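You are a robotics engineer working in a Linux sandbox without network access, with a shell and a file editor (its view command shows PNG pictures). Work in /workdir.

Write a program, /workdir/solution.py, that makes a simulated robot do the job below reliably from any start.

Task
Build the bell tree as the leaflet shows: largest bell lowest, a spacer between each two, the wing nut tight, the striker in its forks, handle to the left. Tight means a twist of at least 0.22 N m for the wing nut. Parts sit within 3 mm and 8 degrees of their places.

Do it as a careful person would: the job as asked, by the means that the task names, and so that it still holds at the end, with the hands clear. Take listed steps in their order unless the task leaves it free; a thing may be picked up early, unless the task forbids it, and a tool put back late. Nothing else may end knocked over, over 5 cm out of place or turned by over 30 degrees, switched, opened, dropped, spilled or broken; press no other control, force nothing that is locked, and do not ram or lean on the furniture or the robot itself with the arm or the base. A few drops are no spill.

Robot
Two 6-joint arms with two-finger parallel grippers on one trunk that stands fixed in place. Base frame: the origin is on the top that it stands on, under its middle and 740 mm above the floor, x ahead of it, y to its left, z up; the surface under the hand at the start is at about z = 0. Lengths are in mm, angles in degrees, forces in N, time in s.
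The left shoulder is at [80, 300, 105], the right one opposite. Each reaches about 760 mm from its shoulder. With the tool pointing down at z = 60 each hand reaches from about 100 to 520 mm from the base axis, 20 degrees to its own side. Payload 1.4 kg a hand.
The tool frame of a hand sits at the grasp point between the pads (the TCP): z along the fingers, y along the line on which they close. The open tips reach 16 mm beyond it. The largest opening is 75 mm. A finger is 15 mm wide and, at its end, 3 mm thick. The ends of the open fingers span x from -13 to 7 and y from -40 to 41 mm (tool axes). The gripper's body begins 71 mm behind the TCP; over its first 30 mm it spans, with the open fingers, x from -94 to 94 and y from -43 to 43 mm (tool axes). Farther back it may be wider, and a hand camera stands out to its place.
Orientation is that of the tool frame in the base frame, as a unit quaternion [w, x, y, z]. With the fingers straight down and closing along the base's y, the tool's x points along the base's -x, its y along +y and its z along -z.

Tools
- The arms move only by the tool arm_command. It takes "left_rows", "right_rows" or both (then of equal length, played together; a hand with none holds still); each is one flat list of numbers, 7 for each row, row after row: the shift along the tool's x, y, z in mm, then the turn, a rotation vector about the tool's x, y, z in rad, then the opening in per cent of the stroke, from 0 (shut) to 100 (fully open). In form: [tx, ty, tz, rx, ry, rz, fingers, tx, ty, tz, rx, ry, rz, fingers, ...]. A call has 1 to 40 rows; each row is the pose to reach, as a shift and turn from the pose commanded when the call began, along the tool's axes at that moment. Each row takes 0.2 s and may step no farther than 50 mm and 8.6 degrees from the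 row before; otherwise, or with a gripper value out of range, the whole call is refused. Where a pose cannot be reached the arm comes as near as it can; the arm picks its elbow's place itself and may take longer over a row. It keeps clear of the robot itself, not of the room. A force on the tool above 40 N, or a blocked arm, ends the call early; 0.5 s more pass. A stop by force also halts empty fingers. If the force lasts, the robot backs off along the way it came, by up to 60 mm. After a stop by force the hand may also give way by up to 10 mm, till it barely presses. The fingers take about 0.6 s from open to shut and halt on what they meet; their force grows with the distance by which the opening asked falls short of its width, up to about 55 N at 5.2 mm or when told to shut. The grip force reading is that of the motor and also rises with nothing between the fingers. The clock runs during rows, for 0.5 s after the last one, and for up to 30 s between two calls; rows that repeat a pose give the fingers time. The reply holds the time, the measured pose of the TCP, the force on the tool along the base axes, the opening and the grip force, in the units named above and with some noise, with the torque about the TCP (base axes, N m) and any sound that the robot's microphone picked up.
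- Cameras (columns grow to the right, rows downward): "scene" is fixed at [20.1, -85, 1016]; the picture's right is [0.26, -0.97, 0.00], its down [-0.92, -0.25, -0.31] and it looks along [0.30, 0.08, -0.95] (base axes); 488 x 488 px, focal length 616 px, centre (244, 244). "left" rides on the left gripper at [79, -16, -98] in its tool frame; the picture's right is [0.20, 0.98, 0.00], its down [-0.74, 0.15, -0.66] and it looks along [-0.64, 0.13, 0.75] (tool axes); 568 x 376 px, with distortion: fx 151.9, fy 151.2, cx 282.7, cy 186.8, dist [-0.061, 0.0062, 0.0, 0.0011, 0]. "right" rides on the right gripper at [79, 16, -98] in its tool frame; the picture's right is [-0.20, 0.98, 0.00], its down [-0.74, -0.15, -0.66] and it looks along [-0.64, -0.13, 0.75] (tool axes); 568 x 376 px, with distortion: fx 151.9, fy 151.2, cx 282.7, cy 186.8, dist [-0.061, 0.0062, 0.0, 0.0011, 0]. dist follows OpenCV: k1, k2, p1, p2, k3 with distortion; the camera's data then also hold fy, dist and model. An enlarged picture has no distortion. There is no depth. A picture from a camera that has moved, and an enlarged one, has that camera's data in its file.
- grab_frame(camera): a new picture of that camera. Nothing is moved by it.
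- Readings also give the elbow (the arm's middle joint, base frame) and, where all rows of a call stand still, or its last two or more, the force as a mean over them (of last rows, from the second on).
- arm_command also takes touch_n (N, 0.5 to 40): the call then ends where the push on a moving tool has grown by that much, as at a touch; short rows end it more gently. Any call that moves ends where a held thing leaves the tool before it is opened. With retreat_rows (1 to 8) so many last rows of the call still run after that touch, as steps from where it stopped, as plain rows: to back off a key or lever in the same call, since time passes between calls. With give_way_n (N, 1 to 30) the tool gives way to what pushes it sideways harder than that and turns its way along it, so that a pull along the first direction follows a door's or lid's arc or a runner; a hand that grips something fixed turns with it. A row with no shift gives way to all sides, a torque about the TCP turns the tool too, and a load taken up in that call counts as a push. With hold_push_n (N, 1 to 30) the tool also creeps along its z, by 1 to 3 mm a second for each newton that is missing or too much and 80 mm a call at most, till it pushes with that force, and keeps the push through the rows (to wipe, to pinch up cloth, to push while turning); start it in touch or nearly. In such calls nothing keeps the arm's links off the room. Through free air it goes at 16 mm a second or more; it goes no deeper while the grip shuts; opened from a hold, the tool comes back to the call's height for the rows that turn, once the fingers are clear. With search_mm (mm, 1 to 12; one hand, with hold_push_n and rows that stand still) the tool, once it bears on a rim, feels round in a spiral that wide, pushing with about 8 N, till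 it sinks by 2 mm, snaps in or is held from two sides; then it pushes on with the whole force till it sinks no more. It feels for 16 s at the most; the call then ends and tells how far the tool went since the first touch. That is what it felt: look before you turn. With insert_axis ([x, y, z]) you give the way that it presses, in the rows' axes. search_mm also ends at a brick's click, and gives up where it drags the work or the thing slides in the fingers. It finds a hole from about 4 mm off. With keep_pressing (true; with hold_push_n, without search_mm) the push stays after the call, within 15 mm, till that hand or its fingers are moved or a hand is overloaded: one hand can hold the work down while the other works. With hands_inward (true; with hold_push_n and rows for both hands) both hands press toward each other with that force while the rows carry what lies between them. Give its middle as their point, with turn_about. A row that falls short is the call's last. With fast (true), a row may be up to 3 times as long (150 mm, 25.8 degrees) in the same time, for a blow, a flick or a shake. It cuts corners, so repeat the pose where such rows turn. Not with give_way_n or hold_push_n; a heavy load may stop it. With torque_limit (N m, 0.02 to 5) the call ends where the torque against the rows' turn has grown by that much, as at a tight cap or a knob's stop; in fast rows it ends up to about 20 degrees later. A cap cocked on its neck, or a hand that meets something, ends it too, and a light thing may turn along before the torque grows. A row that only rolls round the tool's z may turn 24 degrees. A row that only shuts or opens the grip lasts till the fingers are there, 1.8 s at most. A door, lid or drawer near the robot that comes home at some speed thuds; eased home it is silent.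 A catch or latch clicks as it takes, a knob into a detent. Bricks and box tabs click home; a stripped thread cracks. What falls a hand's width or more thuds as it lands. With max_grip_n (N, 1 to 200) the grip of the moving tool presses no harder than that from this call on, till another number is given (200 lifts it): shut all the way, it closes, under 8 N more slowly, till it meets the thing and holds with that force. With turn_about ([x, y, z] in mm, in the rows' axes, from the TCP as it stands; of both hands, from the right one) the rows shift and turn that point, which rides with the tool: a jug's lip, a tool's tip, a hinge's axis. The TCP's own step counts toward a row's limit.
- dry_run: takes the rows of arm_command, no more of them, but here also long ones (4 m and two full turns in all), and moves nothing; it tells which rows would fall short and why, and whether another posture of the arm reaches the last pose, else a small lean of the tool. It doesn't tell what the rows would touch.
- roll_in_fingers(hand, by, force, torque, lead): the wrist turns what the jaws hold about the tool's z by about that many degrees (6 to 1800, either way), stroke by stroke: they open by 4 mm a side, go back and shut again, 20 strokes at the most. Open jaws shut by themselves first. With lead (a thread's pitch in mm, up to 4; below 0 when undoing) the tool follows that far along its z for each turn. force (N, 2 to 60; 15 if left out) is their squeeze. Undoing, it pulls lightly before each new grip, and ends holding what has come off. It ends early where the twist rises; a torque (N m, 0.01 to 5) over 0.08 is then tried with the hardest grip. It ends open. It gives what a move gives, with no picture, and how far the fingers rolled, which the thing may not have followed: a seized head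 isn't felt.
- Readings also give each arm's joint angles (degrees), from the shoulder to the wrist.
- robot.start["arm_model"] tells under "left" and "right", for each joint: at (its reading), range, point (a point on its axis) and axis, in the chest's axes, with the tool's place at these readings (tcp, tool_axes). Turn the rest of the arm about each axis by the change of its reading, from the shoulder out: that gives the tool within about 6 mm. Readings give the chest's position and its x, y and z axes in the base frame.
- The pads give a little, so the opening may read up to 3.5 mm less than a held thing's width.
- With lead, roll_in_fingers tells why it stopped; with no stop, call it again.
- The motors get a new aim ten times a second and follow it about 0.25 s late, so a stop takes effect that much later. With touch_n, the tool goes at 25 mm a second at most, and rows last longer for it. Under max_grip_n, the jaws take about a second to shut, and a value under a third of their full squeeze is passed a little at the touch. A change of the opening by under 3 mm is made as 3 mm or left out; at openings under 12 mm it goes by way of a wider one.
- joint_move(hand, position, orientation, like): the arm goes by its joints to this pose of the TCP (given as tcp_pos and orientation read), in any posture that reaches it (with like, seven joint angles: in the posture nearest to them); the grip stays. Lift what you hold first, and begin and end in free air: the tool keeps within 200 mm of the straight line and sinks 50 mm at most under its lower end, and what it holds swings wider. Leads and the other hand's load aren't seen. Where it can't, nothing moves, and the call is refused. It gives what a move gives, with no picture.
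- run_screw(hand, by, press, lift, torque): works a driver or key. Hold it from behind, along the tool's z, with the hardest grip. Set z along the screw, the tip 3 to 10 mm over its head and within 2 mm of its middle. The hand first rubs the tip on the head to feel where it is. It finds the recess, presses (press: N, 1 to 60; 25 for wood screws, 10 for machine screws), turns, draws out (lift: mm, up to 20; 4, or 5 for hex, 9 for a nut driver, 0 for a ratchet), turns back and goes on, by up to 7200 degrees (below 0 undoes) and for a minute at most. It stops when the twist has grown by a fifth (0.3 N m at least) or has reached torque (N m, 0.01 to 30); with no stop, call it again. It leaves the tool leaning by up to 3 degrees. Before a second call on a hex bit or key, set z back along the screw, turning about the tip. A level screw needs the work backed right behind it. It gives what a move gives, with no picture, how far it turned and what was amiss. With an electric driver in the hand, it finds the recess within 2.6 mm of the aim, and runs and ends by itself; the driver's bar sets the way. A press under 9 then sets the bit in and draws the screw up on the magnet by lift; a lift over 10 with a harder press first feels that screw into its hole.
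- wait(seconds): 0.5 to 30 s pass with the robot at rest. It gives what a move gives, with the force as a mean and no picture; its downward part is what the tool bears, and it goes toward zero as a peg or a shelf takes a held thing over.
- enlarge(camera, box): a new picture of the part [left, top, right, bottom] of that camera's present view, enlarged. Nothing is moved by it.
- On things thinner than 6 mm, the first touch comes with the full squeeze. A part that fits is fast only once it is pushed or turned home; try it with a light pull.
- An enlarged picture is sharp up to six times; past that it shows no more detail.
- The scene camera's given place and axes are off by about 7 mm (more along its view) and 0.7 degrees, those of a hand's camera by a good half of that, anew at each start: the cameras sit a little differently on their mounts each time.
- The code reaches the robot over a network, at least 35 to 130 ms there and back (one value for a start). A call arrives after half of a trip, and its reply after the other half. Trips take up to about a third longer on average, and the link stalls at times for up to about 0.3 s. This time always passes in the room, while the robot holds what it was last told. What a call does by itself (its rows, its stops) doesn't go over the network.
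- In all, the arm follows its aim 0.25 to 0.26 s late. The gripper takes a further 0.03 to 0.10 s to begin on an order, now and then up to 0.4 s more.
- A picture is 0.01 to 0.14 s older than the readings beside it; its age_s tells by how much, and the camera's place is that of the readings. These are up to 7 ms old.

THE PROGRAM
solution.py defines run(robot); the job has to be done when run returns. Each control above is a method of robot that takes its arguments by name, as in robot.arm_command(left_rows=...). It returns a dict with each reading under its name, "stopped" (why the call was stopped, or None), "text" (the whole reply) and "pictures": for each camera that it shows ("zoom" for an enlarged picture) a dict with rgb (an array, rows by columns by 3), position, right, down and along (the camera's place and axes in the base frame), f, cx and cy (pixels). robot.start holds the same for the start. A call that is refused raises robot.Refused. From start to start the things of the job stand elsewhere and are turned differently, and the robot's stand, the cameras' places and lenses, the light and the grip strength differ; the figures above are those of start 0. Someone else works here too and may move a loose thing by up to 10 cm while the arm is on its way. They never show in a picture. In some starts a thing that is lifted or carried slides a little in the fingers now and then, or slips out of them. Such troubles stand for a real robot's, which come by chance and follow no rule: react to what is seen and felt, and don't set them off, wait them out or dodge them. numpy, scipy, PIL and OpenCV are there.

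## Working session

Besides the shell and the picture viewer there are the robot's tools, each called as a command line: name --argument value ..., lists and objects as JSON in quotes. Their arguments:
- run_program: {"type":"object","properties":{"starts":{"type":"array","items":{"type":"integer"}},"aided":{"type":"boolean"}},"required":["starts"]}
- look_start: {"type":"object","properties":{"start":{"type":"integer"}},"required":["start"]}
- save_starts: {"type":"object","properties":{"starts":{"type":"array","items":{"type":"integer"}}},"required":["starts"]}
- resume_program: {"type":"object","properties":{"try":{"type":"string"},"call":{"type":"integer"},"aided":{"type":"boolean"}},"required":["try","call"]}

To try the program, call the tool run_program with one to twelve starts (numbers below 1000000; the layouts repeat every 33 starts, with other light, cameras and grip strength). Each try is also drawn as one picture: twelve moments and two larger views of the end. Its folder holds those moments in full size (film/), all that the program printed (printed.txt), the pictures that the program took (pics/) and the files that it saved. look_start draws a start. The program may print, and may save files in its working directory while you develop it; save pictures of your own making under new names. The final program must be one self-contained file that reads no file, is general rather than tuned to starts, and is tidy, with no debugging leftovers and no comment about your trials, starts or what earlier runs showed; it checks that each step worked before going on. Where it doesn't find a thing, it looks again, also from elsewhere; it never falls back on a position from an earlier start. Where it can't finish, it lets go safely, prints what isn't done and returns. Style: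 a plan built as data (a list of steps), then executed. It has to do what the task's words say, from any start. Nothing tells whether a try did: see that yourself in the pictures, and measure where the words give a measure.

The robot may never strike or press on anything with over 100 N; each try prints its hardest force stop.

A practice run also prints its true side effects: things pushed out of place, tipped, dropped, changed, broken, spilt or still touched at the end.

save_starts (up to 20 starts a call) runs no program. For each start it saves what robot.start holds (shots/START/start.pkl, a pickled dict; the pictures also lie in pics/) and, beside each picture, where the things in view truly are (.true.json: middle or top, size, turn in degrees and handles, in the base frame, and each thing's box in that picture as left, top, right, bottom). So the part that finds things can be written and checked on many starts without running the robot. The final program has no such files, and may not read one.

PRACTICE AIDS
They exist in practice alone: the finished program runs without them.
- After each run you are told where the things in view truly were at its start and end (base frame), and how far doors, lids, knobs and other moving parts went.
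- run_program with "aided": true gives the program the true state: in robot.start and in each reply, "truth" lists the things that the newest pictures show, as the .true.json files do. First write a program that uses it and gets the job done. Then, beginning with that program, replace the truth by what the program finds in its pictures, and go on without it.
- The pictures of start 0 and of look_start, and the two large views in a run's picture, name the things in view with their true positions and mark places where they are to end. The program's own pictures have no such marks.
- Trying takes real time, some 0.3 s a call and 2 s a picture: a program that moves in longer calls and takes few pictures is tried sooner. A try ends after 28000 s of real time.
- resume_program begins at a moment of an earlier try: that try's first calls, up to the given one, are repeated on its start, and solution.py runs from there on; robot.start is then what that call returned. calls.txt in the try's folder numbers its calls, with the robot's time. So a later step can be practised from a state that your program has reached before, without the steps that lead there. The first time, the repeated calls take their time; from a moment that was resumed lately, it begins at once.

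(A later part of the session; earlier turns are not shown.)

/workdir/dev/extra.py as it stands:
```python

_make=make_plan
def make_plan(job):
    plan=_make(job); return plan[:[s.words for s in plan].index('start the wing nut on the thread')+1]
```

```bash
cd /workdir && cat dev/build.sh dev/sum.sh dev/res.sh; cat src/k_job.py src/z_run.py
```

```text
#!/bin/bash
# build.sh [final]: concatenate the sources into solution.py
cd /workdir
python3 - "$1" <<'P'
import glob,sys,re
s='\n\n\n'.join(open(f).read().strip('\n') for f in sorted(glob.glob('src/*.py')))+'\n'
if sys.argv[1]!='final':
    s=s.replace('= Job(robot)','= new_job(robot)')
    s+='\n\n# ==== development hooks\nimport sys, time, pickle, os\nnp.set_printoptions(precision=1, suppress=True, linewidth=200)\n'+open('dev/hooks.py').read().replace("exec(open('/workdir/dev/watch.py').read())",open('dev/watch.py').read())
if sys.argv[1]=='x': s+=open('dev/extra.py').read()
open('solution.py','w').write(s); compile(s,'solution.py','exec'); print(s.count('\n'),'lines')
P
#!/bin/bash
# sum.sh RUN: steps and troubles
for d in /workdir/runs/$1_start*; do echo "== $(basename $d)"; grep -E "STEP (find the parts|put the 96|start|turn|lay|take)|TROUBLE|STOP|TEXT|GAVE|> put_down|> sweep|> recover|wobble|END|missing \[\[" $d/log.txt | grep -v "would fall short" | cut -c1-${2:-130} | awk '{k=$0; sub(/^[0-9]+ [0-9]+s +/,"",k); sub(/ [0-9.]+\/[0-9]+.*/,"",k); if(k==p){n++}else{if(n)print "   (x" n+1 ")"; n=0; print}; p=k}' | grep -v "> recover"; done
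#!/bin/bash
# res.sh RUN_startK CALL
printf '/workdir/runs/%s/snap%04d.pkl' $1 $2 > /workdir/dev/resume.txt; ls $(cat /workdir/dev/resume.txt)
# ---------------------------------------------------------------- handling the parts

FEELS = [(0, 0), (-1.2, 0), (1.5, 0), (-0.5, 1.6), (-0.5, -1.6), (-3, 0), (3, 0)]
ROD_END = block((-15, 15), (-15, 15), (-45, 25)) + ROD_TIP
FORKS = block((-95, 80), (FORK_Y - 12, FORK_Y + 12), (PLATE[2], FORK_TOP))
GENTLE, FIRM = 12, 200  # N; the tips of the nut's wings would snap out of a firm grip
TIGHT = 0.3  # N m beyond the twist of the running nut
NUT_HOLDS = {22.5: 15.0, 90.0: 41.0, 157.5: 15.0}  # the widths across flats of the hub and across the wings
NUT_SLACK = (0.5, 0.5, 3, 2, 2, 15)


def nut_places(height):
    return [Pose(ROD + Z * height, rot_z(yaw)) for yaw in range(0, 180, 20)]


def seat_at(stand, arm):
    """Where the seat of the part that an arm holds is, in the stand's axes from the foot of the rod."""
    return stand.inverse()(arm.load().pose(arm.part.seat * Z)) - ROD


def next_hold(yaw, high):
    """The highest heading at which the hand can take the nut, and its turn from the wings' direction."""
    return max((high + 4 - (high + 4 - yaw - turned) % 180, turned) for turned in NUT_HOLDS)


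class Job:
    def __init__(self, robot):
        self.bench = Bench(robot)
        self.planner = Planner(self.bench)
        self.last_seen = None
        self.unchecked = None
        self.nut = None
        self.running_twists = [0.1]

    def holder(self):
        return next((arm for arm in self.bench.arms if arm.part), None)

    def loose(self, kind, width):
        return [part for part in self.bench.parts if (part.kind, part.width) == (kind, width)]

    def move(self, arm, goal, **options):
        if not arm.go(goal, **options):
            raise Trouble(f'the {arm.hand} hand was stopped')
        if arm.part and not arm.holds():
            raise Trouble(f'the {arm.part} slipped')

    def release(self, arm, opening):
        part = arm.load()
        arm.part = None
        arm.grip(opening)
        arm.friction.doubt(0.5)
        return part

    def fetch(self, kind, width):
        """Get a part into a hand so that it can go to its place; gives the arm and the way."""
        for _ in range(12):
            arm = self.holder()
            if arm is None:
                self.pick(kind, width)
                continue
            way = self.planner.way(arm, arm.part, arm.held, arm.grasp.opening)[1]
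            if way is not None:
                return arm, way
            self.put_down(arm)
        raise Trouble(f'no hand gets a good hold of the {kind}')

    def pick(self, kind, width):
        """Take a part of some kind, or do what has to be done before that."""
        if not self.loose(kind, width):
            self.bench.survey(self.last_seen, lambda: self.loose(kind, width))
        parts, known = self.loose(kind, width), {}
        if not parts:
            raise Trouble(f'the {kind} is not found')
        ways = [(part, *self.planner.direct(part, known)) for part in parts]
        choice = best_of((merit, (part, grasp)) for part, merit, grasp in ways)[1]
        detours = ((part, self.planner.detour(part, known)[0]) for part in parts)
        choice = choice or next((pair for pair in detours if pair[1]), None)
        if choice:
            self.take(*choice)
        else:
            self.sweep(parts[0])

    def confirm(self, arm, part):
        """Look at a loose part from near by; tells whether it is about where it was thought to be."""
        seen = self.bench.inspect(arm, [part], 16)
        if seen is None:
            self.bench.parts.remove(part)
            self.last_seen = part.pose.p
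            return False
        before, part.pose = part.pose, seen.pose
        return size(seen.pose(part.middle) - before(part.middle)) < 14 and size(turn_of(seen.pose.R @ before.R.T)) < 12

    def take(self, part, grasp):
        bench, arm = self.bench, grasp.arm
        bench.park(bench.other(arm))
        self.planner.failures.append(grasp.pose(part))
        if not self.planner.accepted(grasp, part):
            return
        arm.asked_opening = grasp.opening
        bench.travel(arm, grasp.pose(part).shifted(HOVER * Z), within=3)
        if not self.confirm(arm, part):
            return
        for height in (HOVER / 2, 6):
            self.move(arm, grasp.pose(part).shifted(height * Z), within=2.5)
            fit = refit(bench.look(arm, part.world(), 1.4), part, resting_slack(part), grasp.point)
            if fit.support < 0.5:
                raise Trouble(f'the {part} is no longer where it was')
            part.pose = fit.pose
        self.move(arm, grasp.pose(part), within=1.0, free=False)
        arm.grasp, before = grasp, arm.pose
        if pose_gap(before, grasp.pose(part)) > 5:
            raise Trouble(f'the {arm.hand} hand does not get to the {part}')
        if pose_gap(before, grasp.pose(part)) > 2:
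            arm.relax()
        arm.grip(0, max_grip_n=GENTLE if grasp.width > 40 else FIRM)
        if not arm.holds():
            raise Trouble(f'the fingers missed the {part}')
        held = before.inverse() @ part.pose
        arm.part, arm.held = part, held.shifted(-held(grasp.point)[1] * Y)
        bench.parts.remove(part)
        arm.friction.doubt(0.5)
        self.move(arm, arm.pose.shifted(HOVER * Z))
        bench.sight_held(arm)
        self.planner.failures.pop()

    def bear_down(self, arm, pose):
        """Lower the hand to a pose, and a little below, till it bears on something."""
        for depth in (6, 12, 18, 24):
            self.move(arm, pose.shifted(-depth * Z), pace=8, free=False)
            if arm.pose(TIP)[2] - pose(TIP)[2] + depth > 4:
                break

    def put_down(self, arm):
        bench, part = self.bench, arm.part
        way = self.planner.table_way(arm, part, arm.held, arm.grasp.opening, {})
        way = way or next(self.planner.table_ways(arm, part, arm.held, arm.grasp.opening), None)
        if way is None:
            raise Trouble(f'there is no place to set the {part} down')
        tool, lying = way
        bench.travel(arm, tool.shifted(HOVER * Z))
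        self.move(arm, tool.shifted(12 * Z), within=2)
        self.bear_down(arm, tool)
        arm.relax()
        part = self.release(arm, arm.grasp.opening)
        part.pose = part.resting(part.pose(part.middle), lying.pose.R).pose
        bench.parts.append(part)
        self.move(arm, tool.shifted(HOVER * Z))
        self.confirm(arm, part)

    def sweep(self, part):
        """Draw a round part that lies too far off for a grasp nearer, with the inside of a finger."""
        bench, before = self.bench, part.pose.p
        way = self.planner.sweep_way(part) if part.kind in ('bell', 'spacer') else None
        if way is None:
            raise Trouble(f'no hand can get at the {part}')
        arm, tool, shift = way
        bench.park(bench.other(arm))
        arm.asked_opening = WIDE
        bench.travel(arm, tool.shifted(25 * Z), within=3)
        if self.confirm(arm, part):
            tool = tool.shifted(part.pose.p - before)
            self.move(arm, tool.shifted(2 * Z), within=2, free=False)
            self.move(arm, tool.shifted(shift - 3 * Z), pace=6, free=False)
            part.pose = part.pose.shifted(0.85 * shift)
            self.move(arm, tool.shifted(0.85 * shift + 25 * Z))
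            self.confirm(arm, part)

    def find_again(self, arm):
        """Look for the stand from farther off."""
        used = []
        for _ in range(4):
            self.bench.view_from(arm, self.bench.stand.pose(STAND_MARKS), used)
            if self.bench.sight_stand(arm):
                return
        raise Trouble('the stand is not found')

    def approach(self, arm, hover, points):
        """Bring the hand to a pose that depends on the stand's, and give the stand's pose as seen from there."""
        bench = self.bench
        bench.park(bench.other(arm))
        bench.travel(arm, hover(bench.stand.pose), within=3)
        if arm.part:
            bench.sight_held(arm)
        seen = bench.sight_near(arm, points)
        if seen is None:
            self.find_again(arm)
            raise Trouble('the stand was not where it had been')
        return seen

    def feel_tip(self, arm, stand, heading, aside):
        """Line the held part up by sight with a point beside the rod's axis, and press it lightly down.

        Gives the stand's pose as last seen, and the height that the part has come to.
        """
        aside = rot_z(heading) @ [*aside, 0]
        for _ in range(4):
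            self.move(arm, on_rod(stand.shifted(aside), arm.part, arm.held, heading, ROD_TOP + 4), within=0.8)
            stand = self.bench.sight_near(arm, ROD_END) or stand
            if size(seat_at(stand.shifted(aside), arm)[:2]) < 0.9 + size(aside) / 4:
                break
        self.move(arm, on_rod(stand.shifted(aside), arm.part, arm.held, heading, ROD_TOP - 10), pace=4, free=False)
        return stand, seat_at(stand, arm)[2]

    def enter(self, arm, heading):
        """Set the held part on the rod's tip; gives the stand's pose as seen from there."""
        part, sunk = arm.part, ROD_TOP - 5.5
        stand = self.approach(arm, lambda stand: on_rod(stand, part, arm.held, heading, ROD_TOP + part.seat + 22), ROD_END)
        if part.kind == 'nut':
            stand, tip = self.feel_tip(arm, stand, heading, (0, 5))
            sunk = tip - 2.2
        for aside in FEELS:
            stand, height = self.feel_tip(arm, stand, heading, aside)
            if height < sunk:
                return stand
        raise Trouble(f'the {part} does not go on the rod')

    def wobble(self, arm, stand, heading):
        """Rock the held part once round the rod under a light push, so that an edge that has caught comes free."""
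        height, forward = seat_at(stand, arm)[2] - 6, rot_z(heading) @ X
        centred, poses = on_rod(stand, arm.part, arm.held, heading, height), []
        for angle in range(0, 400, 30):
            out = 3 * rot_z(heading + angle) @ X
            poses.append(centred.turned(turn(np.cross(Z, out + forward)), stand(ROD + Z * height)).shifted(out - forward))
        arm.follow([q for q in map(arm.solve, poses) if joint_room(q) > 0], free=False)

    def lead_down(self, arm, stand, heading, end):
        """Lead the held part down the rod by stretches, to a height."""
        catches = 0
        while catches < 4:
            height = max(seat_at(stand, arm)[2] - 24, end)
            self.move(arm, on_rod(stand, arm.part, arm.held, heading, height), pace=12, free=False)
            if seat_at(stand, arm)[2] > height + 7:
                catches += 1
                self.wobble(arm, stand, heading)
            elif height == end:
                return
        if seat_at(stand, arm)[2] > min(end + 20, THREAD_FOOT - 6):
            raise Trouble(f'the {arm.part} sticks on the rod')
        arm.relax()

    def back_off(self, arm):
        self.move(arm, arm.pose @ Pose(-HOVER * Z))

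    def stack(self, kind, width):
        stand = self.bench.stand
        if self.unchecked is None:
            arm, (heading, drop) = self.fetch(kind, width)
            self.lead_down(arm, self.enter(arm, heading), heading, stand.level() + drop)
            self.unchecked = arm, self.release(arm, arm.grasp.opening - 3)
            self.back_off(arm)
        part = self.check(lambda part: [stand.place_for(part)], (0.5, 0.5, 2, 1, 1, 0.01))
        stand.stack.append(part)

    def check(self, places, slack, across=None):
        """Make sure that the part that was last let go at the stand is at one of some places in the stand's frame.

        A long part is looked at across its direction.
        """
        bench, (arm, part), used = self.bench, self.unchecked, []
        for attempt in range(3):
            if attempt or across is not None:
                bench.view_from(arm, bench.stand.pose(places(part)[0](part.points[::7])), used, across)
            pose = bench.sight_fitted(arm, part, places(part), slack)
            if pose:
                part.pose, self.unchecked = pose, None
                bench.fitted.append(part)
                return part
        self.unchecked, self.last_seen = None, bench.stand.pose.p
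        raise Trouble(f'the {part} is not in its place')

    def start_nut(self):
        if self.unchecked is None:
            arm, (first, last) = self.fetch('nut', 0)
            stand = self.enter(arm, first)
            poses = [on_rod(stand, arm.part, arm.held, heading, NUT_START - 4) for heading in np.arange(first, last - 1, -5)]
            arm.follow([arm.solve(pose) for pose in poses], free=False)
            arm.relax()
            self.unchecked = arm, self.release(arm, WIDE)
            self.back_off(arm)
        self.nut = self.check(lambda nut: nut_places(NUT_START), NUT_SLACK)

    def swing(self, arm, centre, lean, end, step, **options):
        """Turn the hand about the rod till it has some heading."""
        start = end + wrap(heading_of(arm.pose) - end)
        headings = np.linspace(start, end, int(abs(end - start) // step) + 2)[1:]
        path = [arm.solve(pinch(centre, 5, heading, lean)) for heading in headings]
        if min(map(joint_room, path)) < 0:
            raise Trouble('the hand cannot turn that far')
        return arm.follow(path, **options)

    def follow_nut(self, arm, trust=0):
        """Set the nut's pose right by a look. The turn that it should have is kept if the look is within trust of it."""
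        bench, nut = self.bench, self.nut
        expected = bench.stand.pose.inverse() @ nut.pose
        near = [Pose(ROD + Z * expected.p[2], rot_z(expected.yaw + turned)) for turned in (0, 10, -10)]
        for places in (near, nut_places(expected.p[2]), nut_places(NUT_START) + nut_places(THREAD_FOOT + 1)):
            pose = bench.sight_fitted(arm, nut, places, NUT_SLACK, 0.6)
            if pose:
                yaw = nut.pose.yaw if abs(wrap(pose.yaw - nut.pose.yaw, 180)) < trust else pose.yaw
                nut.pose = Pose(pose.p, rot_z(yaw))
                return
        raise Trouble('the nut is not seen on the rod')

    def tighten_nut(self):
        bench, nut, way = self.bench, self.nut, self.planner.turning_way(self.nut)
        if way is None:
            raise Trouble('no hand has room to turn the nut')
        arm, lean, low, high = way
        arm.asked_opening = WIDE
        self.approach(arm, lambda stand: pinch(stand(ROD_TIP), 5, high - 10, lean) @ Pose(-HOVER * Z), ROD_END)
        self.follow_nut(arm)
        self.move(arm, pinch(nut.pose(8 * Z), 5, high - 10, lean))
        for stroke in range(60):
            self.swing(arm, nut.pose(8 * Z), lean, next_hold(nut.pose.yaw, high)[0], 7)
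            self.follow_nut(arm, 18 * bool(stroke))
            (start, turned), centre = next_hold(nut.pose.yaw, high), nut.pose(8 * Z)
            self.swing(arm, centre, lean, start, 7)
            arm.settle(pinch(centre, 5, start, lean), 1.8, 2)
            if abs(arm.grip(0, max_grip_n=FIRM) - NUT_HOLDS[turned]) > 2.5:
                raise Trouble('the fingers missed the nut')
            tight = self.turn_nut(arm, centre, lean, low) and abs(arm.opening - NUT_HOLDS[turned]) < 2.5
            heading = heading_of(arm.pose)
            nut.pose = Pose(nut.pose.p + Z * PITCH * wrap(heading - start) / 360, rot_z(heading - turned))
            arm.relax()
            arm.grip(WIDE)
            if tight:
                self.back_off(arm)
                return
        raise Trouble('the nut does not come tight')

    def turn_nut(self, arm, centre, lean, low):
        """Turn the gripped nut on, down to some heading at most; tells whether it has come tight.

        It is turned in one go till the twist rises, and from there by small steps for as long as the twist lasts.
        """
        for _ in range(4):
            if self.swing(arm, centre, lean, low, 3, free=False, torque_limit=0.2):
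                self.running_twists.append(arm.twist())
                break
            twists = [0.0]
            for heading in np.arange(low + wrap(heading_of(arm.pose) - low) - 3, low - 2, -3):
                arm.follow([arm.solve(pinch(centre, 5, heading, lean))], hold=2, free=False)
                twists.append(arm.twist() - np.median(self.running_twists))
                if min(twists[-2:]) > TIGHT - 0.04 and twists[-1] > TIGHT or twists[-1] > 1.5 * TIGHT:
                    return True
                if len(twists) > 4 and np.mean(twists[-4:]) < 0.06:
                    break
            else:
                break
        return False

    def lay_striker(self):
        bench = self.bench
        if self.unchecked is None:
            arm, roll = self.fetch('striker', 0)
            stand = self.approach(arm, lambda stand: in_forks(stand, arm.held, roll, HOVER), FORKS)
            self.move(arm, in_forks(stand, arm.held, roll, 16), within=1.5)
            bench.sight_held(arm)
            stand = bench.sight_near(arm, FORKS) or stand
            self.move(arm, in_forks(stand, arm.held, roll, 1.0), within=1.0, free=False)
            self.unchecked = arm, self.release(arm, arm.grasp.opening - 9)
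            self.move(arm, arm.pose.shifted(stand.R @ rot_x(roll) @ Z * HOVER), pace=10)
        places = [Pose(STRIKER_PLACE + dx * X, rot_x(roll)) for dx in (0, 8, -8) for roll in (30, 0)]
        striker = self.check(lambda part: places, (5, 1, 0.7, 15, 0.5, 1), bench.stand.pose.R[:, 0])
        if abs(bench.stand.pose.inverse()(striker.pose.p)[0] - STRIKER_PLACE[0]) > 2.0:
            bench.fitted.remove(striker)
            bench.parts.append(striker)
            raise Trouble('the striker lies too far to one side')

    def clear_hands(self):
        for arm in self.bench.arms:
            self.bench.park(arm)

    def let_go(self):
        """Set down what a hand still holds."""
        if self.holder():
            self.put_down(self.holder())

    def recover(self):
        """After a step has failed: note a lost part, and lead the hands into the clear."""
        for arm in self.bench.arms:
            arm.rest()
            if self.bench.stand is None:
                continue
            at_rod = size((arm.pose(TIP) - self.bench.stand.pose(ROD))[:2]) < 30
            if arm.part and not arm.holds():
                part = self.release(arm, arm.grasp.opening)
                self.last_seen = part.pose.p * [1, 1, 0]
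                self.unchecked = (arm, part) if size((part.pose.p - self.bench.stand.pose.p)[:2]) < 90 else None
            if arm.part:
                rise = (ROD_TOP + 22 if at_rod else HOVER) - arm.load().world()[:, 2].min()
                arm.go(arm.pose.shifted(max(rise, 0) * Z), pace=15, free=False)
                continue
            arm.grip(max(arm.asked_opening, min(arm.opening + 15, STROKE)))
            if at_rod and arm.pose.p[2] < ROD_TOP + 45:
                arm.go(arm.pose @ Pose(-HOVER * Z))
            elif arm.pose.p[2] < 60:
                arm.go(arm.pose.shifted(HOVER * Z))
# ---------------------------------------------------------------- the plan

Step = collections.namedtuple('Step', 'words action arguments', defaults=[()])
ATTEMPTS = 6


def make_plan(job):
    bench = job.bench
    plan = [Step('raise the hands', bench.raise_hands),
            Step('find the stand', bench.find_stand),
            Step('learn where the hands truly are', bench.calibrate_arms),
            Step('find the parts', bench.find_parts)]
    for width in BELL_WIDTHS:
        plan.append(Step(f'put the {width} mm bell on the rod', job.stack, ('bell', width)))
        if width != BELL_WIDTHS[-1]:
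            plan.append(Step(f'put a spacer on the {width} mm bell', job.stack, ('spacer', 0)))
    return plan + [Step('start the wing nut on the thread', job.start_nut),
                   Step('turn the wing nut tight', job.tighten_nut),
                   Step('lay the striker in its forks', job.lay_striker),
                   Step('take the hands away', job.clear_hands)]


def carry_out(job, step, troubles):
    """Try a step till it has worked; gives None, or what stood in its way the last time."""
    for _ in range(ATTEMPTS):
        try:
            step.action(*step.arguments)
            return None
        except troubles as trouble:
            reason = str(trouble)
        with contextlib.suppress(*troubles):
            job.recover()
    return reason


def run(robot):
    job, troubles = Job(robot), (Trouble, robot.Refused)
    plan = make_plan(job)
    for number, step in enumerate(plan):
        reason = carry_out(job, step, troubles)
        if reason:
            for action in (job.let_go, job.clear_hands):
                carry_out(job, Step('', action), troubles)
            print(f'Stopped: {reason}. Not done: ' + '; '.join(left.words for left in plan[number:]) + '.')
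            return
    print('The bell tree is built.')
```

```bash
cd /workdir && dev/sum.sh 041; cat dev/resume.txt; echo; cat dev/hooks.py | head -120; dev/build.sh
```

```text
== 041_start33
721 0s STEP start the wing nut on the thread
755 883s > put_down left
821 956s END cpu 15
/workdir/runs/040_start33/snap0721.pkl
class Proxy:
    def __init__(s,r): s._r=r; s.n=0; s.t=0; s.start=r.start; s.Refused=r.Refused; s.truth={}
    def __getattr__(s,name):
        f=getattr(s._r,name)
        def g(**k):
            out=f(**k); s.n+=1; s.t=out.get('t',s.t) or s.t
            if out.get('stopped'): log('STOP',out['stopped'][:110])
            for l in out['text'].split('\n')*(name!='dry_run'):
                if any(w in l.lower() for w in ('sound','thud','crack','click','short','could not','cannot')) and not l.startswith('stopped'): log('TEXT',l[:50],l[50:130])
            if out.get('truth'): s.truth=out['truth']
            return out
        return g
P=None; NPIC=[0]; DEPTH=[0]
LOG=open('log.txt','w',buffering=1)
def log(*a): print('%d %.0fs'%(P.n,P.t),' '*DEPTH[0]+' '.join(fmt(x) for x in a),file=LOG)
def fmt(x):
    if isinstance(x,Pose): return '<%s y%.0f t%.0f>'%(x.p,x.yaw,x.tilt)
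    if isinstance(x,Part): return '%s%s'%(x,fmt(x.pose))
    if isinstance(x,Arm): return x.hand
    if isinstance(x,Fit): return 'fit%s %.2f/%d'%(fmt(x.pose),x.support,x.count)
    if isinstance(x,float): return '%.2f'%x
    if isinstance(x,(list,tuple)): return '['+' '.join(fmt(y) for y in x[:4])+('..' if len(x)>4 else '')+']'
    if isinstance(x,View): return 'view'
    return str(x)[:90]
def draw(view,pieces,pose,im=None):
    if im is None:
        im=view.rgb[:,:,::-1].copy(); im[view.hidden>0]=im[view.hidden>0]*0.8+[50,0,50]; im=im.clip(0,255).astype(np.uint8).copy()
    for piece,_,u,n in trace(view,pieces,pose):
        off,st=edge_offsets(view,piece.edge,u,n,2)
        for a,o,t in zip(u,off,st): cv2.circle(im,tuple(int(round(v)) for v in a),1,(0,255,0) if t>.03 and abs(o)<1.2 else (0,0,255),-1)
    return im
FITS=[]
_fit_outline=fit_outline
def fit_outline(views,pieces,*a,**k):
    f=_fit_outline(views,pieces,*a,**k)
    if not hasattr(views[0],'coarse'): FITS.append((views,pieces,f))
    return f
_shrunk=View.shrunk
def shrunk(s,f):
    v=_shrunk(s,f); v.coarse=True; return v
View.shrunk=shrunk
def flush(tag):
    by={}
    for views,pieces,f in FITS:
        for v in views:
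            v=getattr(v,'parent',v); key=(id(v),pieces[0].edge,len(pieces[0].points)//50)
            if key not in by or f.support*min(f.count,25)+.5*(len(pieces)-len(by[key][1]))>=by[key][2].support*min(by[key][2].count,25)-.3: by[key]=(v,pieces,f)
    ims={}
    for (i,_,_),(v,pieces,f) in by.items():
        first=i not in ims; ims[i]=draw(v,pieces,f.pose,ims.get(i)); cv2.putText(ims[i],'%.2f/%d'%(f.support,f.count),(5,370-(0 if first else 16)),0,.5,(0,0,255))
    for im in ims.values(): NPIC[0]+=1; cv2.imwrite('d%04d_%03d_%s.jpg'%(P.n,NPIC[0],tag),im)
    out=['%.2f/%d'%(f.support,f.count) for v,p,f in by.values()]; FITS.clear(); return ' '.join(out)
def watch(owner,name,enter=False,args=True):
    f=getattr(owner,name,None) if owner else globals().get(name)
    if f is None: return
    def g(*a,**k):
        t=time.process_time(); shown=[x for x in a[1 if owner else 0:] if not isinstance(x,Bench)] if args else []
        if enter: log('>',name,*shown)
        DEPTH[0]+=1
        try: r=f(*a,**k)
        except Trouble as e: DEPTH[0]-=1; log('TROUBLE in',name,e,flush(name)); raise
        DEPTH[0]-=1; dt=time.process_time()-t
        if not enter or r is not None or FITS: log(name,*([] if enter else shown),'->',r,flush(name),'cpu %.0f'%dt if dt>2 else '')
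        return r
    if owner: setattr(owner,name,g)
    else: globals()[name]=g
exec(open('/workdir/dev/watch.py').read())
_run=run
def run(robot):
    global P
    P=Proxy(robot); t=time.process_time()
    try: _run(P)
    except SystemExit: pass
    finally: log('END cpu %.0f'%(time.process_time()-t))
2490 lines
```

```bash
cd /workdir && cat dev/watch.py; cut -c1-170 runs/041_start33/log.txt | grep -v "go \|settle" | head -70
```

```text
for n in ('fit_stand','inspect','sight_held'): watch(Bench,n,args=False)
for n in ('calibrate','find_stand','scan'): watch(Bench,n,True)
watch(Bench,'sight_near',args=False)
watch(Arm,'find_fingertips'); watch(None,'guess_leaflet',args=False); watch(None,'guess_stand')
for n in ('take','put_down','sweep','enter','find_again','recover','turn_nut'): watch(Job,n,True)
for n in ('confirm','follow_nut'): watch(Job,n)
watch(Bench,'sight_fitted',args=False); watch(Planner,'turning_way',args=False)
Grasp.__str__=lambda g:'%s lean %d turned %d at %s'%(g.arm.hand,g.lean,g.turned,g.point)
_survey=Bench.survey
def survey(s,*a,**k):
    r=_survey(s,*a,**k); log('SURVEY',len(r),'missing',s.missing(),'stand',s.stand.pose)
    for i,v in enumerate(r): cv2.imwrite('d%04d_over%d.jpg'%(P.n,i),draw(v,[],Pose()))
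    return r
Bench.survey=survey
def pv(v): return dict(rgb=v.rgb.astype(np.uint8),p=v.pose.p,R=v.pose.R,f=v.f,c=v.centre,hidden=v.hidden)
def pp(p): return (p.kind,p.width,p.pose.p,p.pose.R)
_recognise=recognise
def recognise(view,guesses,reach):
    r=_recognise(view,guesses,reach)
    pickle.dump(dict(view=pv(view),guesses=[pp(g) for g in guesses],reach=reach,out=r and pp(r)),open('rec%04d.pkl'%P.n,'wb')); return r
_refit=refit
def refit(view,part,slack,anchor):
    f=_refit(view,part,slack,anchor)
    if sys._getframe(1).f_code.co_name=='<genexpr>': return f
    log('refit',part.kind,'moved',f.pose(anchor)-part.pose(anchor),'turn',turn_of(f.pose.R@part.pose.R.T),'%.2f/%d'%(f.support,f.count))
    pickle.dump(dict(view=pv(view),part=pp(part),slack=slack,anchor=anchor),open('refit%04d.pkl'%P.n,'wb')); return f
_near=Bench.sight_near
def near(s,arm,points):
    r=_near(s,arm,points)
    if r and arm.part: log(' seat',rot_z(r.yaw-heading_of(arm.pose))@seat_at(r,arm))
    return r
Bench.sight_near=near
_fit_near=fit_near
NEAR=[None]
def fit_near(views,stand):
    f=_fit_near(views,stand); NEAR[0]=dict(views=[pv(v) for v in views],stand=(stand.pose.p,stand.pose.R),stack=[(p.kind,p.width) for p in stand.stack],out=(f.pose.p,f.pose.R),name='near%04d.pkl'%P.n)
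    pickle.dump(NEAR[0],open(NEAR[0]['name'],'wb')); return f
_fit_far=fit_far
def fit_far(view,stand,guesses,doubt):
    f=_fit_far(view,stand,guesses,doubt)
    pickle.dump(dict(view=pv(view),stack=[(p.kind,p.width) for p in stand.stack],guesses=[(g.p,g.R) for g in guesses],doubt=doubt,out=(f.pose.p,f.pose.R),support=f.support),open('far%04d.pkl'%P.n,'wb')); return f
_adjust=adjust
def adjust(sightings):
    r=_adjust(sightings); log('adjust',len(sightings),'misfit %.1f'%r[2],r[1]); return r
_move=Job.move
def move(s,arm,goal,**k):
    _move(s,arm,goal,**k); log('move z%.0f'%goal(TIP)[2],'off',rot_z(-heading_of(goal))@(arm.pose(TIP)-goal(TIP)),'%.1f deg'%size(turn_of(arm.pose.R@goal.R.T)),'op',arm.opening,*(['seat',s.bench.stand.pose.inverse()(arm.load().pose(arm.part.seat*Z))-ROD] if arm.part and not k.get('free',1) else []),'F',np.array(arm.reply[arm.hand+'_ft_force']))
Job.move=move
_swing=Job.swing
def jswing(s,arm,centre,lean,end,step,**k):
    r=_swing(s,arm,centre,lean,end,step,**k)
    log('swing to %.0f at %.0f'%(end,heading_of(arm.pose)),r,'Mz',arm.twist(),'op',arm.opening,'F',np.array(arm.reply[arm.hand+'_ft_force']),'nut',s.nut.pose); return r
Job.swing=jswing
_twist=Arm.twist
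def twist(s):
    if sys._getframe(1).f_code.co_name!='jswing': log('twist',_twist(s),'h %.1f'%heading_of(s.pose),'op',s.opening)
    return _twist(s)
Arm.twist=twist
_feel=Job.feel_tip
def feel_tip(s,arm,stand,heading,aside):
    n=P.n; r=_feel(s,arm,stand,heading,aside)
    log('FEEL',arm.part.kind,arm,'h%.0f lean %d'%(heading,arm.grasp.lean),aside,'->',rot_z(r[0].yaw-heading)@seat_at(r[0],arm),'calls',P.n-n); return r
Job.feel_tip=feel_tip
watch(Job,'wobble',args=False)
class Pk(pickle.Pickler):
    def persistent_id(s,o):
        if o is P: return 'P'
        if isinstance(o,type) and globals().get(o.__name__) is o: return o.__name__
class Un(pickle.Unpickler):
    def persistent_load(s,i): return globals()[i]
_carry=carry_out
def carry_out(job,step,troubles):
    if SKIP:
        if step.words!=SKIP[0]: return None
        SKIP.clear()
    log('STEP',step.words)
    with open('snap%04d.pkl'%P.n,'wb') as f: Pk(f).dump((step.words,P.n,job))
    r=_carry(job,step,troubles)
    if r: log('GAVE UP',r)
    return r
SKIP=[]
_Job=Job
def new_job(robot):
    if 'scene' in robot.start.get('pictures',{}): return _Job(robot)
    path=open('/workdir/dev/resume.txt').read().strip()
    words,P.n,job=Un(open(path,'rb')).load(); SKIP.append(words)
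    k=int(path.split('start')[1].split('/')[0])%33
    robot.start=pickle.load(open(f'/workdir/shots/{k}/start.pkl','rb'))
    fresh=_Job(robot)
    for old,new in ((job,fresh),(job.bench,fresh.bench),(job.planner,fresh.planner),*zip(job.bench.arms,fresh.bench.arms)):
        for key,v in vars(new).items(): vars(old).setdefault(key,v)
    return job
721 0s STEP start the wing nut on the thread
727 0s > take nut<[183.7 208.8   9.3] y-2 t90> left lean 15 turned 180 at [ 0.   0.  16.5]
733 866s   inspect -> nut<[178.1 209.2   6.9] y-11 t89> 0.86/133 
733 866s  confirm left nut<[178.1 209.2   6.9] y-11 t89> -> False  
739 866s > take nut<[178.1 209.2   6.9] y-11 t89> left lean 15 turned 180 at [ 0.   0.  16.5]
745 871s   inspect -> nut<[177.9 209.6   6.8] y-11 t89> 0.86/132 
745 871s  confirm left nut<[177.9 209.6   6.8] y-11 t89> -> True  
746 874s  move z23 off [-0.6 -1.7 -0.8] 0.7 deg op 60.70 F [-1.9 -0.4  1.8]
747 874s  refit nut moved [ 0.6  1.1 -0. ] turn [-0.3 -0.3  0.5] 0.88/147
748 875s  move z7 off [-0.8 -0.5 -0.4] 0.3 deg op 60.70 F [-0.7 -0.6  1.1]
749 875s  refit nut moved [-0.3  0.1 -0.1] turn [-0.1  0.2 -0. ] 0.91/160
752 878s  move z0 off [-0.1 -0.9  0.2] 0.2 deg op 60.70 F [-0.9  1.6  9.2]
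754 883s  move z46 off [ 0.1  0.2 -1.8] 0.3 deg op 40.30 F [-0.1 -0.8 -1.1]
755 883s   refit nut moved [-0.7  0.6  0.3] turn [-0.3 -0.4  0.9] 0.85/137
755 883s  sight_held -> True 0.88/147 0.91/160 0.85/137 
755 883s > put_down left
760 891s  move z28 off [ 0.6 -0.5  1.4] 0.1 deg op 40.30 F [0.4 0.8 0.8]
761 893s  move z10 off [-2.4 -1.1  7.8] 1.2 deg op 39.80 seat [ 219.5 -123.8    5.8] F [0.3 0.7 4.1]
764 897s  move z61 off [-0.9 -2.7 -1.4] 0.9 deg op 60.60 F [-0.7 -0.6 -1.6]
765 897s   inspect -> nut<[127.   31.   -2.1] y83 t1> 0.78/98 
765 897s  confirm left nut<[127.   31.   -2.1] y83 t1> -> True  
768 897s > take nut<[127.   31.   -2.1] y83 t1> right lean 40 turned 0 at [0.  0.  5.5]
776 908s   inspect -> nut<[128.7  28.6   2.1] y84 t0> 0.76/90 
776 908s  confirm right nut<[128.7  28.6   2.1] y84 t0> -> True  
780 913s  move z30 off [ 0.7 -0.1  1. ] 0.5 deg op 34.60 F [ 0.1 -2.  -0.7]
781 913s  refit nut moved [-0.3  0.4  0.1] turn [ 0.1  0.  -0.1] 0.81/108
783 916s  move z13 off [-0.2 -0.7 -1.6] 0.2 deg op 34.60 F [-1.  -2.   0.3]
784 916s  refit nut moved [ 0.3 -0.2  0.1] turn [-0.1 -0.2 -3.4] 0.69/88
791 923s  move z8 off [ 0.3  0.5 -0. ] 0.4 deg op 34.60 F [-1.   2.4  0.4]
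793 926s  move z53 off [-0.6 -0.1 -0.1] 0.3 deg op 15.70 F [ 0.4 -0.2 -2.4]
794 926s   refit nut moved [-0.2  0.1  1. ] turn [-1.8  2.3  0.5] 0.49/49
794 926s  sight_held -> False 0.81/108 0.69/88 0.49/49 
794 926s > enter right 83.28
797 932s   refit nut moved [-0.5 -0.   1.5] turn [-1.5  1.9  1.1] 0.57/56
797 932s  sight_held -> False 0.57/56 
799 932s  sight_near -> <[371.1   7.1   1.4] y-159 t0> 0.79/524 0.79/524 
799 932s   seat [ -0.9   3.4 197.9]
801 935s  move z189 off [0.5 0.  0.1] 0.4 deg op 15.70 F [4.4 2.7 2.1]
803 935s  sight_near -> <[369.6   9.7   2.1] y-158 t1> 0.79/339 0.73/453 
803 935s   seat [ -0.8   3.  181.5]
804 938s  move z175 off [ 0.9 -1.5 10.2] 1.6 deg op 15.70 seat [  4.1  -1.9 180.1] F [2.6 0.1 5.1]
804 938s  FEEL nut right h83 lean 40 [0 5] -> [  1.1   3.3 178.1] calls 5
806 940s  move z189 off [-0.5  0.4  0.3] 0.0 deg op 15.70 F [-2.6 -1.3 -2.6]
808 940s  sight_near -> <[371.    6.7   1.4] y-159 t0> 0.77/465 0.77/465 
808 940s   seat [  1.    2.2 182.9]
811 945s  move z189 off [0.4 0.1 0. ] 0.1 deg op 15.70 F [0.6 1.2 0.6]
813 945s  sight_near -> <[370.9   7.1   1. ] y-159 t0> 0.77/475 0.77/475 
813 945s   seat [  0.1  -0.1 182.4]
814 948s  move z174 off [0.1 0.4 5.9] 0.7 deg op 15.70 seat [  1.3  -0.6 174.9] F [2.  2.1 4.2]
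814 948s  FEEL nut right h83 lean 40 [0 0] -> [  0.1   0.3 173.9] calls 10
814 948s enter -> <[370.9   7.1   1. ] y-159 t0>  cpu 5
818 956s move z214 off [1.1 0.5 0.4] 1.1 deg op 61.90 F [-0.5 -0.5 -1.7]
820 956s  sight_near -> <[366.4   7.5   3.2] y-159 t1> 0.88/365 0.71/375 
821 956s sight_fitted -> <[372.8  -4.  175.5] y-171 t2> 0.84/73 
821 956s END cpu 15
```

run_program --starts '[97,53,59,37,54,58,60,67]'

```text
start 97: the program ran to its end; ended at 644 s after 554 calls; force stops 0; side effects: none; picture: runs/042_start97/film.png
truly, at the start (base frame, mm): bell tree stand middle [419.0, -249.0, 89.0], turned -61.0 degrees; cup bell middle [666.0, -256.0, 18.0], turned -40.0 degrees; spacer middle [278.0, -306.0, 5.0], turned 158.0 degrees; cup bell middle [285.0, 123.0, 17.0], turned -39.0 degrees; spacer middle [313.0, -128.0, 5.0], turned 84.0 degrees; cup bell middle [647.0, -425.0, 16.0], turned -55.0 degrees; spacer middle [267.0, -40.0, 5.0], turned -74.0 degrees; cup bell middle [370.0, -26.0, 15.0], turned -50.0 degrees; spacer middle [104.0, -140.0, 5.0], turned -37.0 degrees; cup bell middle [778.0, -324.0, 14.0], turned -33.0 degrees; spacer middle [226.0, 46.0, 5.0], turned -12.0 degrees; cup bell middle [555.0, -326.0, 13.0], turned -40.0 degrees; striker middle [366.0, -425.0, 7.0], turned -70.0 degrees; wing nut middle [246.0, -202.0, 9.0], turned 30.0 degrees; leaflet middle [706.0, 3.0, 133.0], turned -51.0 degrees
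truly, at the end (base frame, mm): bell tree stand middle [419.0, -249.0, 89.0], turned -61.0 degrees; cup bell middle [431.0, -243.0, 44.0], turned -70.0 degrees; spacer middle [431.0, -243.0, 129.0], turned 136.0 degrees; cup bell middle [431.0, -242.0, 65.0], turned -101.0 degrees; cup bell middle [431.0, -243.0, 87.0], turned -87.0 degrees; cup bell middle [431.0, -243.0, 109.0], turned -61.0 degrees; spacer middle [104.0, -140.0, 5.0], turned -37.0 degrees; cup bell middle [778.0, -324.0, 14.0], turned -33.0 degrees; cup bell middle [555.0, -326.0, 13.0], turned -40.0 degrees; striker middle [366.0, -425.0, 7.0], turned -70.0 degrees; wing nut middle [246.0, -202.0, 9.0], turned 30.0 degrees
Stopped: no hand can get at the 64 mm bell. Not done: put the 64 mm bell on the rod; put a spacer on the 64 mm bell; put the 56 mm bell on the rod; start the wing nut on the thread; turn the wing nut tight; lay the striker in its forks; take the hands away.

start 53: the program ran to its end; ended at 722 s after 594 calls; force stops 0; side effects: none; picture: runs/042_start53/film.png
truly, at the start (base frame, mm): bell tree stand middle [335.0, 109.0, 89.0], turned 85.0 degrees; cup bell middle [399.0, -74.0, 18.0], turned -82.0 degrees; cup bell middle [383.0, 412.0, 17.0], turned -77.0 degrees; spacer middle [288.0, 260.0, 5.0], turned -116.0 degrees; cup bell middle [305.0, -190.0, 16.0], turned -90.0 degrees; spacer middle [291.0, 389.0, 5.0], turned -60.0 degrees; cup bell middle [411.0, 301.0, 15.0], turned -3.0 degrees; spacer middle [143.0, 290.0, 5.0], turned -83.0 degrees; cup bell middle [481.0, -209.0, 14.0], turned 24.0 degrees; spacer middle [108.0, 362.0, 5.0], turned -60.0 degrees; cup bell middle [165.0, -62.0, 13.0], turned -89.0 degrees; striker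 middle [234.0, -128.0, 7.0], turned -90.0 degrees; wing nut middle [315.0, 317.0, 11.0], turned -125.0 degrees; leaflet middle [612.0, 143.0, 133.0], turned -95.0 degrees
truly, at the end (base frame, mm): bell tree stand middle [335.0, 109.0, 89.0], turned 85.0 degrees; cup bell middle [322.0, 110.0, 44.0], turned -88.0 degrees; cup bell middle [322.0, 110.0, 65.0], turned -104.0 degrees; spacer middle [322.0, 110.0, 108.0], turned -179.0 degrees; cup bell middle [322.0, 110.0, 87.0], turned -80.0 degrees; spacer middle [322.0, 110.0, 87.0], turned -139.0 degrees; cup bell middle [322.0, 110.0, 109.0], turned -40.0 degrees; cup bell middle [322.0, 110.0, 131.0], turned 60.0 degrees; spacer middle [108.0, 362.0, 5.0], turned -60.0 degrees; cup bell middle [165.0, -62.0, 13.0], turned -89.0 degrees; wing nut middle [315.0, 317.0, 11.0], turned -125.0 degrees; leaflet middle [612.0, 143.0, 133.0], turned -95.0 degrees
Stopped: no hand can get at the spacer. Not done: put a spacer on the 64 mm bell; put the 56 mm bell on the rod; start the wing nut on the thread; turn the wing nut tight; lay the striker in its forks; take the hands away.

start 59: the program ran to its end; ended at 1629 s after 1239 calls; force stops 0; side effects: none; picture: runs/042_start59/film.png
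truly, at the start (base frame, mm): bell tree stand middle [410.0, -224.0, 89.0], turned 38.0 degrees; cup bell middle [669.0, -231.0, 18.0], turned -44.0 degrees; spacer middle [317.0, -117.0, 5.0], turned -49.0 degrees; cup bell middle [283.0, 69.0, 17.0], turned -21.0 degrees; spacer middle [304.0, -167.0, 5.0], turned 64.0 degrees; cup bell middle [654.0, -431.0, 16.0], turned -46.0 degrees; spacer middle [143.0, -179.0, 5.0], turned -13.0 degrees; cup bell middle [388.0, -42.0, 15.0], turned 71.0 degrees; spacer middle [231.0, -42.0, 5.0], turned -49.0 degrees; cup bell middle [761.0, -294.0, 14.0], turned -28.0 degrees; spacer middle [86.0, -151.0, 5.0], turned -68.0 degrees; cup bell middle [587.0, -304.0, 13.0], turned -62.0 degrees; striker middle [456.0, -477.0, 7.0], turned -66.0 degrees; wing nut middle [241.0, -181.0, 11.0], turned -27.0 degrees; leaflet middle [649.0, 44.0, 133.0], turned -49.0 degrees
truly, at the end (base frame, mm): bell tree stand middle [410.0, -224.0, 89.0], turned 38.0 degrees; cup bell middle [402.0, -214.0, 43.0], turned -80.0 degrees; cup bell middle [402.0, -213.0, 65.0], turned -18.0 degrees; cup bell middle [402.0, -213.0, 87.0], turned -74.0 degrees; cup bell middle [402.0, -213.0, 109.0], turned 70.0 degrees; cup bell middle [402.0, -213.0, 131.0], turned -62.0 degrees; cup bell middle [402.0, -213.0, 153.0], turned -123.0 degrees; striker middle [435.0, -270.0, 32.0], turned 37.0 degrees; wing nut middle [402.0, -213.0, 176.0], turned -23.0 degrees
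The bell tree is built.

start 37: the program ran to its end; ended at 1422 s after 1056 calls; force stops 0; side effects: none; picture: runs/042_start37/film.png
truly, at the start (base frame, mm): bell tree stand middle [399.0, -263.0, 89.0], turned 112.0 degrees; cup bell middle [587.0, -199.0, 18.0], turned -25.0 degrees; spacer middle [368.0, -93.0, 5.0], turned -63.0 degrees; cup bell middle [254.0, 90.0, 17.0], turned -27.0 degrees; spacer middle [218.0, -269.0, 5.0], turned -48.0 degrees; cup bell middle [621.0, -402.0, 16.0], turned -40.0 degrees; spacer middle [318.0, -129.0, 5.0], turned -11.0 degrees; cup bell middle [340.0, -1.0, 15.0], turned -49.0 degrees; spacer middle [224.0, -1.0, 5.0], turned -2.0 degrees; cup bell middle [743.0, -298.0, 14.0], turned 30.0 degrees; spacer middle [93.0, -134.0, 5.0], turned -57.0 degrees; cup bell middle [550.0, -343.0, 13.0], turned -33.0 degrees; striker middle [526.0, -441.0, 7.0], turned -40.0 degrees; wing nut middle [213.0, -162.0, 9.0], turned 141.0 degrees; leaflet middle [636.0, 46.0, 133.0], turned -35.0 degrees
truly, at the end (base frame, mm): bell tree stand middle [399.0, -263.0, 89.0], turned 112.0 degrees; cup bell middle [387.0, -268.0, 43.0], turned -49.0 degrees; cup bell middle [387.0, -268.0, 65.0], turned -20.0 degrees; cup bell middle [387.0, -268.0, 87.0], turned -40.0 degrees; cup bell middle [387.0, -268.0, 109.0], turned -47.0 degrees; cup bell middle [387.0, -268.0, 131.0], turned -26.0 degrees; cup bell middle [387.0, -268.0, 153.0], turned -93.0 degrees; striker middle [359.0, -449.0, 7.0], turned -26.0 degrees; wing nut middle [386.0, -268.0, 176.0], turned -178.0 degrees
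Stopped: the right arm finds no clear way. Not done: lay the striker in its forks; take the hands away.

start 54: the program ran to its end; ended at 1529 s after 1109 calls; force stops 0; side effects: none; picture: runs/042_start54/film.png
truly, at the start (base frame, mm): bell tree stand middle [417.0, -154.0, 89.0], turned -150.0 degrees; cup bell middle [563.0, -254.0, 18.0], turned -46.0 degrees; spacer middle [296.0, -247.0, 5.0], turned -43.0 degrees; cup bell middle [157.0, 80.0, 17.0], turned -28.0 degrees; spacer middle [250.0, -137.0, 5.0], turned -45.0 degrees; cup bell middle [578.0, -434.0, 16.0], turned -43.0 degrees; spacer middle [90.0, -178.0, 5.0], turned -18.0 degrees; cup bell middle [318.0, 2.0, 15.0], turned -105.0 degrees; spacer middle [205.0, -75.0, 5.0], turned -44.0 degrees; cup bell middle [665.0, -300.0, 14.0], turned -42.0 degrees; cup bell middle [517.0, -357.0, 13.0], turned -138.0 degrees; striker middle [353.0, -427.0, 7.0], turned -35.0 degrees; wing nut middle [286.0, -76.0, 9.0], turned 138.0 degrees; leaflet middle [554.0, 31.0, 133.0], turned -48.0 degrees
truly, at the end (base frame, mm): bell tree stand middle [417.0, -154.0, 89.0], turned -150.0 degrees; cup bell middle [424.0, -166.0, 43.0], turned -46.0 degrees; cup bell middle [424.0, -166.0, 65.0], turned -100.0 degrees; cup bell middle [424.0, -166.0, 87.0], turned -45.0 degrees; cup bell middle [424.0, -166.0, 109.0], turned -113.0 degrees; cup bell middle [424.0, -166.0, 131.0], turned -76.0 degrees; cup bell middle [424.0, -166.0, 153.0], turned -162.0 degrees; striker middle [399.0, -105.0, 32.0], turned -150.0 degrees; wing nut middle [424.0, -166.0, 176.0], turned 5.0 degrees; leaflet middle [554.0, 31.0, 133.0], turned -48.0 degrees
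The bell tree is built.

start 58: the program ran to its end; ended at 1201 s after 916 calls; force stops 0; side effects: none; picture: runs/042_start58/film.png
truly, at the start (base frame, mm): bell tree stand middle [348.0, -11.0, 89.0], turned -124.0 degrees; cup bell middle [418.0, -192.0, 18.0], turned -85.0 degrees; spacer middle [157.0, 48.0, 5.0], turned -115.0 degrees; cup bell middle [385.0, 323.0, 17.0], turned -76.0 degrees; spacer middle [136.0, 164.0, 5.0], turned -164.0 degrees; cup bell middle [304.0, -272.0, 16.0], turned -85.0 degrees; spacer middle [117.0, 115.0, 5.0], turned 15.0 degrees; cup bell middle [382.0, 180.0, 15.0], turned 23.0 degrees; spacer middle [176.0, 325.0, 5.0], turned 118.0 degrees; cup bell middle [425.0, -330.0, 14.0], turned -101.0 degrees; cup bell middle [311.0, -180.0, 13.0], turned -88.0 degrees; striker middle [134.0, -168.0, 7.0], turned -78.0 degrees; wing nut middle [280.0, 256.0, 9.0], turned 154.0 degrees; leaflet middle [631.0, 30.0, 133.0], turned -90.0 degrees
truly, at the end (base frame, mm): bell tree stand middle [348.0, -11.0, 89.0], turned -124.0 degrees; cup bell middle [360.0, -18.0, 44.0], turned -62.0 degrees; cup bell middle [360.0, -18.0, 65.0], turned -114.0 degrees; cup bell middle [360.0, -18.0, 87.0], turned -62.0 degrees; cup bell middle [360.0, -19.0, 109.0], turned -34.0 degrees; cup bell middle [360.0, -18.0, 131.0], turned -89.0 degrees; cup bell middle [360.0, -18.0, 153.0], turned -75.0 degrees; striker middle [134.0, -168.0, 7.0], turned -78.0 degrees; wing nut middle [348.0, 41.0, 28.0], turned -32.0 degrees
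Stopped: the nut is not found. Not done: start the wing nut on the thread; turn the wing nut tight; lay the striker in its forks; take the hands away.

start 60: the program ran to its end; ended at 1764 s after 1421 calls; force stops 1, the hardest at 40 N; side effects: none; picture: runs/042_start60/film.png
truly, at the start (base frame, mm): bell tree stand middle [394.0, -294.0, 89.0], turned -141.0 degrees; cup bell middle [647.0, -230.0, 18.0], turned -61.0 degrees; spacer middle [324.0, -180.0, 5.0], turned -26.0 degrees; cup bell middle [250.0, 105.0, 17.0], turned -59.0 degrees; spacer middle [313.0, -55.0, 5.0], turned 47.0 degrees; cup bell middle [663.0, -448.0, 16.0], turned -45.0 degrees; spacer middle [164.0, -203.0, 5.0], turned -30.0 degrees; cup bell middle [421.0, -46.0, 15.0], turned -97.0 degrees; spacer middle [237.0, -74.0, 5.0], turned -26.0 degrees; cup bell middle [712.0, -348.0, 14.0], turned -49.0 degrees; spacer middle [131.0, -65.0, 5.0], turned -34.0 degrees; cup bell middle [578.0, -351.0, 13.0], turned -29.0 degrees; striker middle [519.0, -459.0, 7.0], turned -19.0 degrees; wing nut middle [327.0, -111.0, 9.0], turned -69.0 degrees; leaflet middle [545.0, 81.0, 133.0], turned -48.0 degrees
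truly, at the end (base frame, mm): bell tree stand middle [394.0, -294.0, 89.0], turned -141.0 degrees; cup bell middle [402.0, -304.0, 43.0], turned -109.0 degrees; cup bell middle [402.0, -304.0, 65.0], turned -113.0 degrees; spacer middle [402.0, -304.0, 66.0], turned -45.0 degrees; cup bell middle [403.0, -304.0, 87.0], turned -65.0 degrees; cup bell middle [402.0, -304.0, 109.0], turned -112.0 degrees; cup bell middle [403.0, -304.0, 131.0], turned -86.0 degrees; cup bell middle [403.0, -305.0, 153.0], turned -97.0 degrees; striker middle [369.0, -247.0, 32.0], turned -142.0 degrees; wing nut middle [402.0, -304.0, 176.0], turned 176.0 degrees; leaflet middle [545.0, 81.0, 133.0], turned -48.0 degrees
The bell tree is built.

start 67: the program ran to its end; ended at 1720 s after 1316 calls; force stops 0; side effects: none; picture: runs/042_start67/film.png
truly, at the start (base frame, mm): bell tree stand middle [178.0, -12.0, 89.0], turned -123.0 degrees; cup bell middle [382.0, -53.0, 18.0], turned -53.0 degrees; spacer middle [267.0, 147.0, 5.0], turned -158.0 degrees; cup bell middle [332.0, 349.0, 17.0], turned -17.0 degrees; spacer middle [242.0, 195.0, 5.0], turned -85.0 degrees; cup bell middle [314.0, -289.0, 16.0], turned -91.0 degrees; spacer middle [196.0, 176.0, 5.0], turned -93.0 degrees; cup bell middle [350.0, 90.0, 15.0], turned -121.0 degrees; spacer middle [120.0, 172.0, 5.0], turned 67.0 degrees; cup bell middle [523.0, -296.0, 14.0], turned -78.0 degrees; spacer middle [149.0, 355.0, 5.0], turned -120.0 degrees; cup bell middle [378.0, -181.0, 13.0], turned -79.0 degrees; striker middle [237.0, -257.0, 7.0], turned -92.0 degrees; wing nut middle [336.0, 203.0, 9.0], turned -35.0 degrees; leaflet middle [623.0, 63.0, 133.0], turned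 -85.0 degrees
truly, at the end (base frame, mm): bell tree stand middle [178.0, -12.0, 89.0], turned -123.0 degrees; cup bell middle [190.0, -19.0, 43.0], turned -8.0 degrees; cup bell middle [190.0, -19.0, 65.0], turned -119.0 degrees; cup bell middle [190.0, -19.0, 87.0], turned -49.0 degrees; cup bell middle [189.0, -19.0, 109.0], turned 159.0 degrees; cup bell middle [189.0, -19.0, 131.0], turned -30.0 degrees; cup bell middle [189.0, -19.0, 153.0], turned -51.0 degrees; striker middle [137.0, 22.0, 32.0], turned -123.0 degrees; wing nut middle [189.0, -19.0, 176.0], turned 75.0 degrees
The bell tree is built.
```

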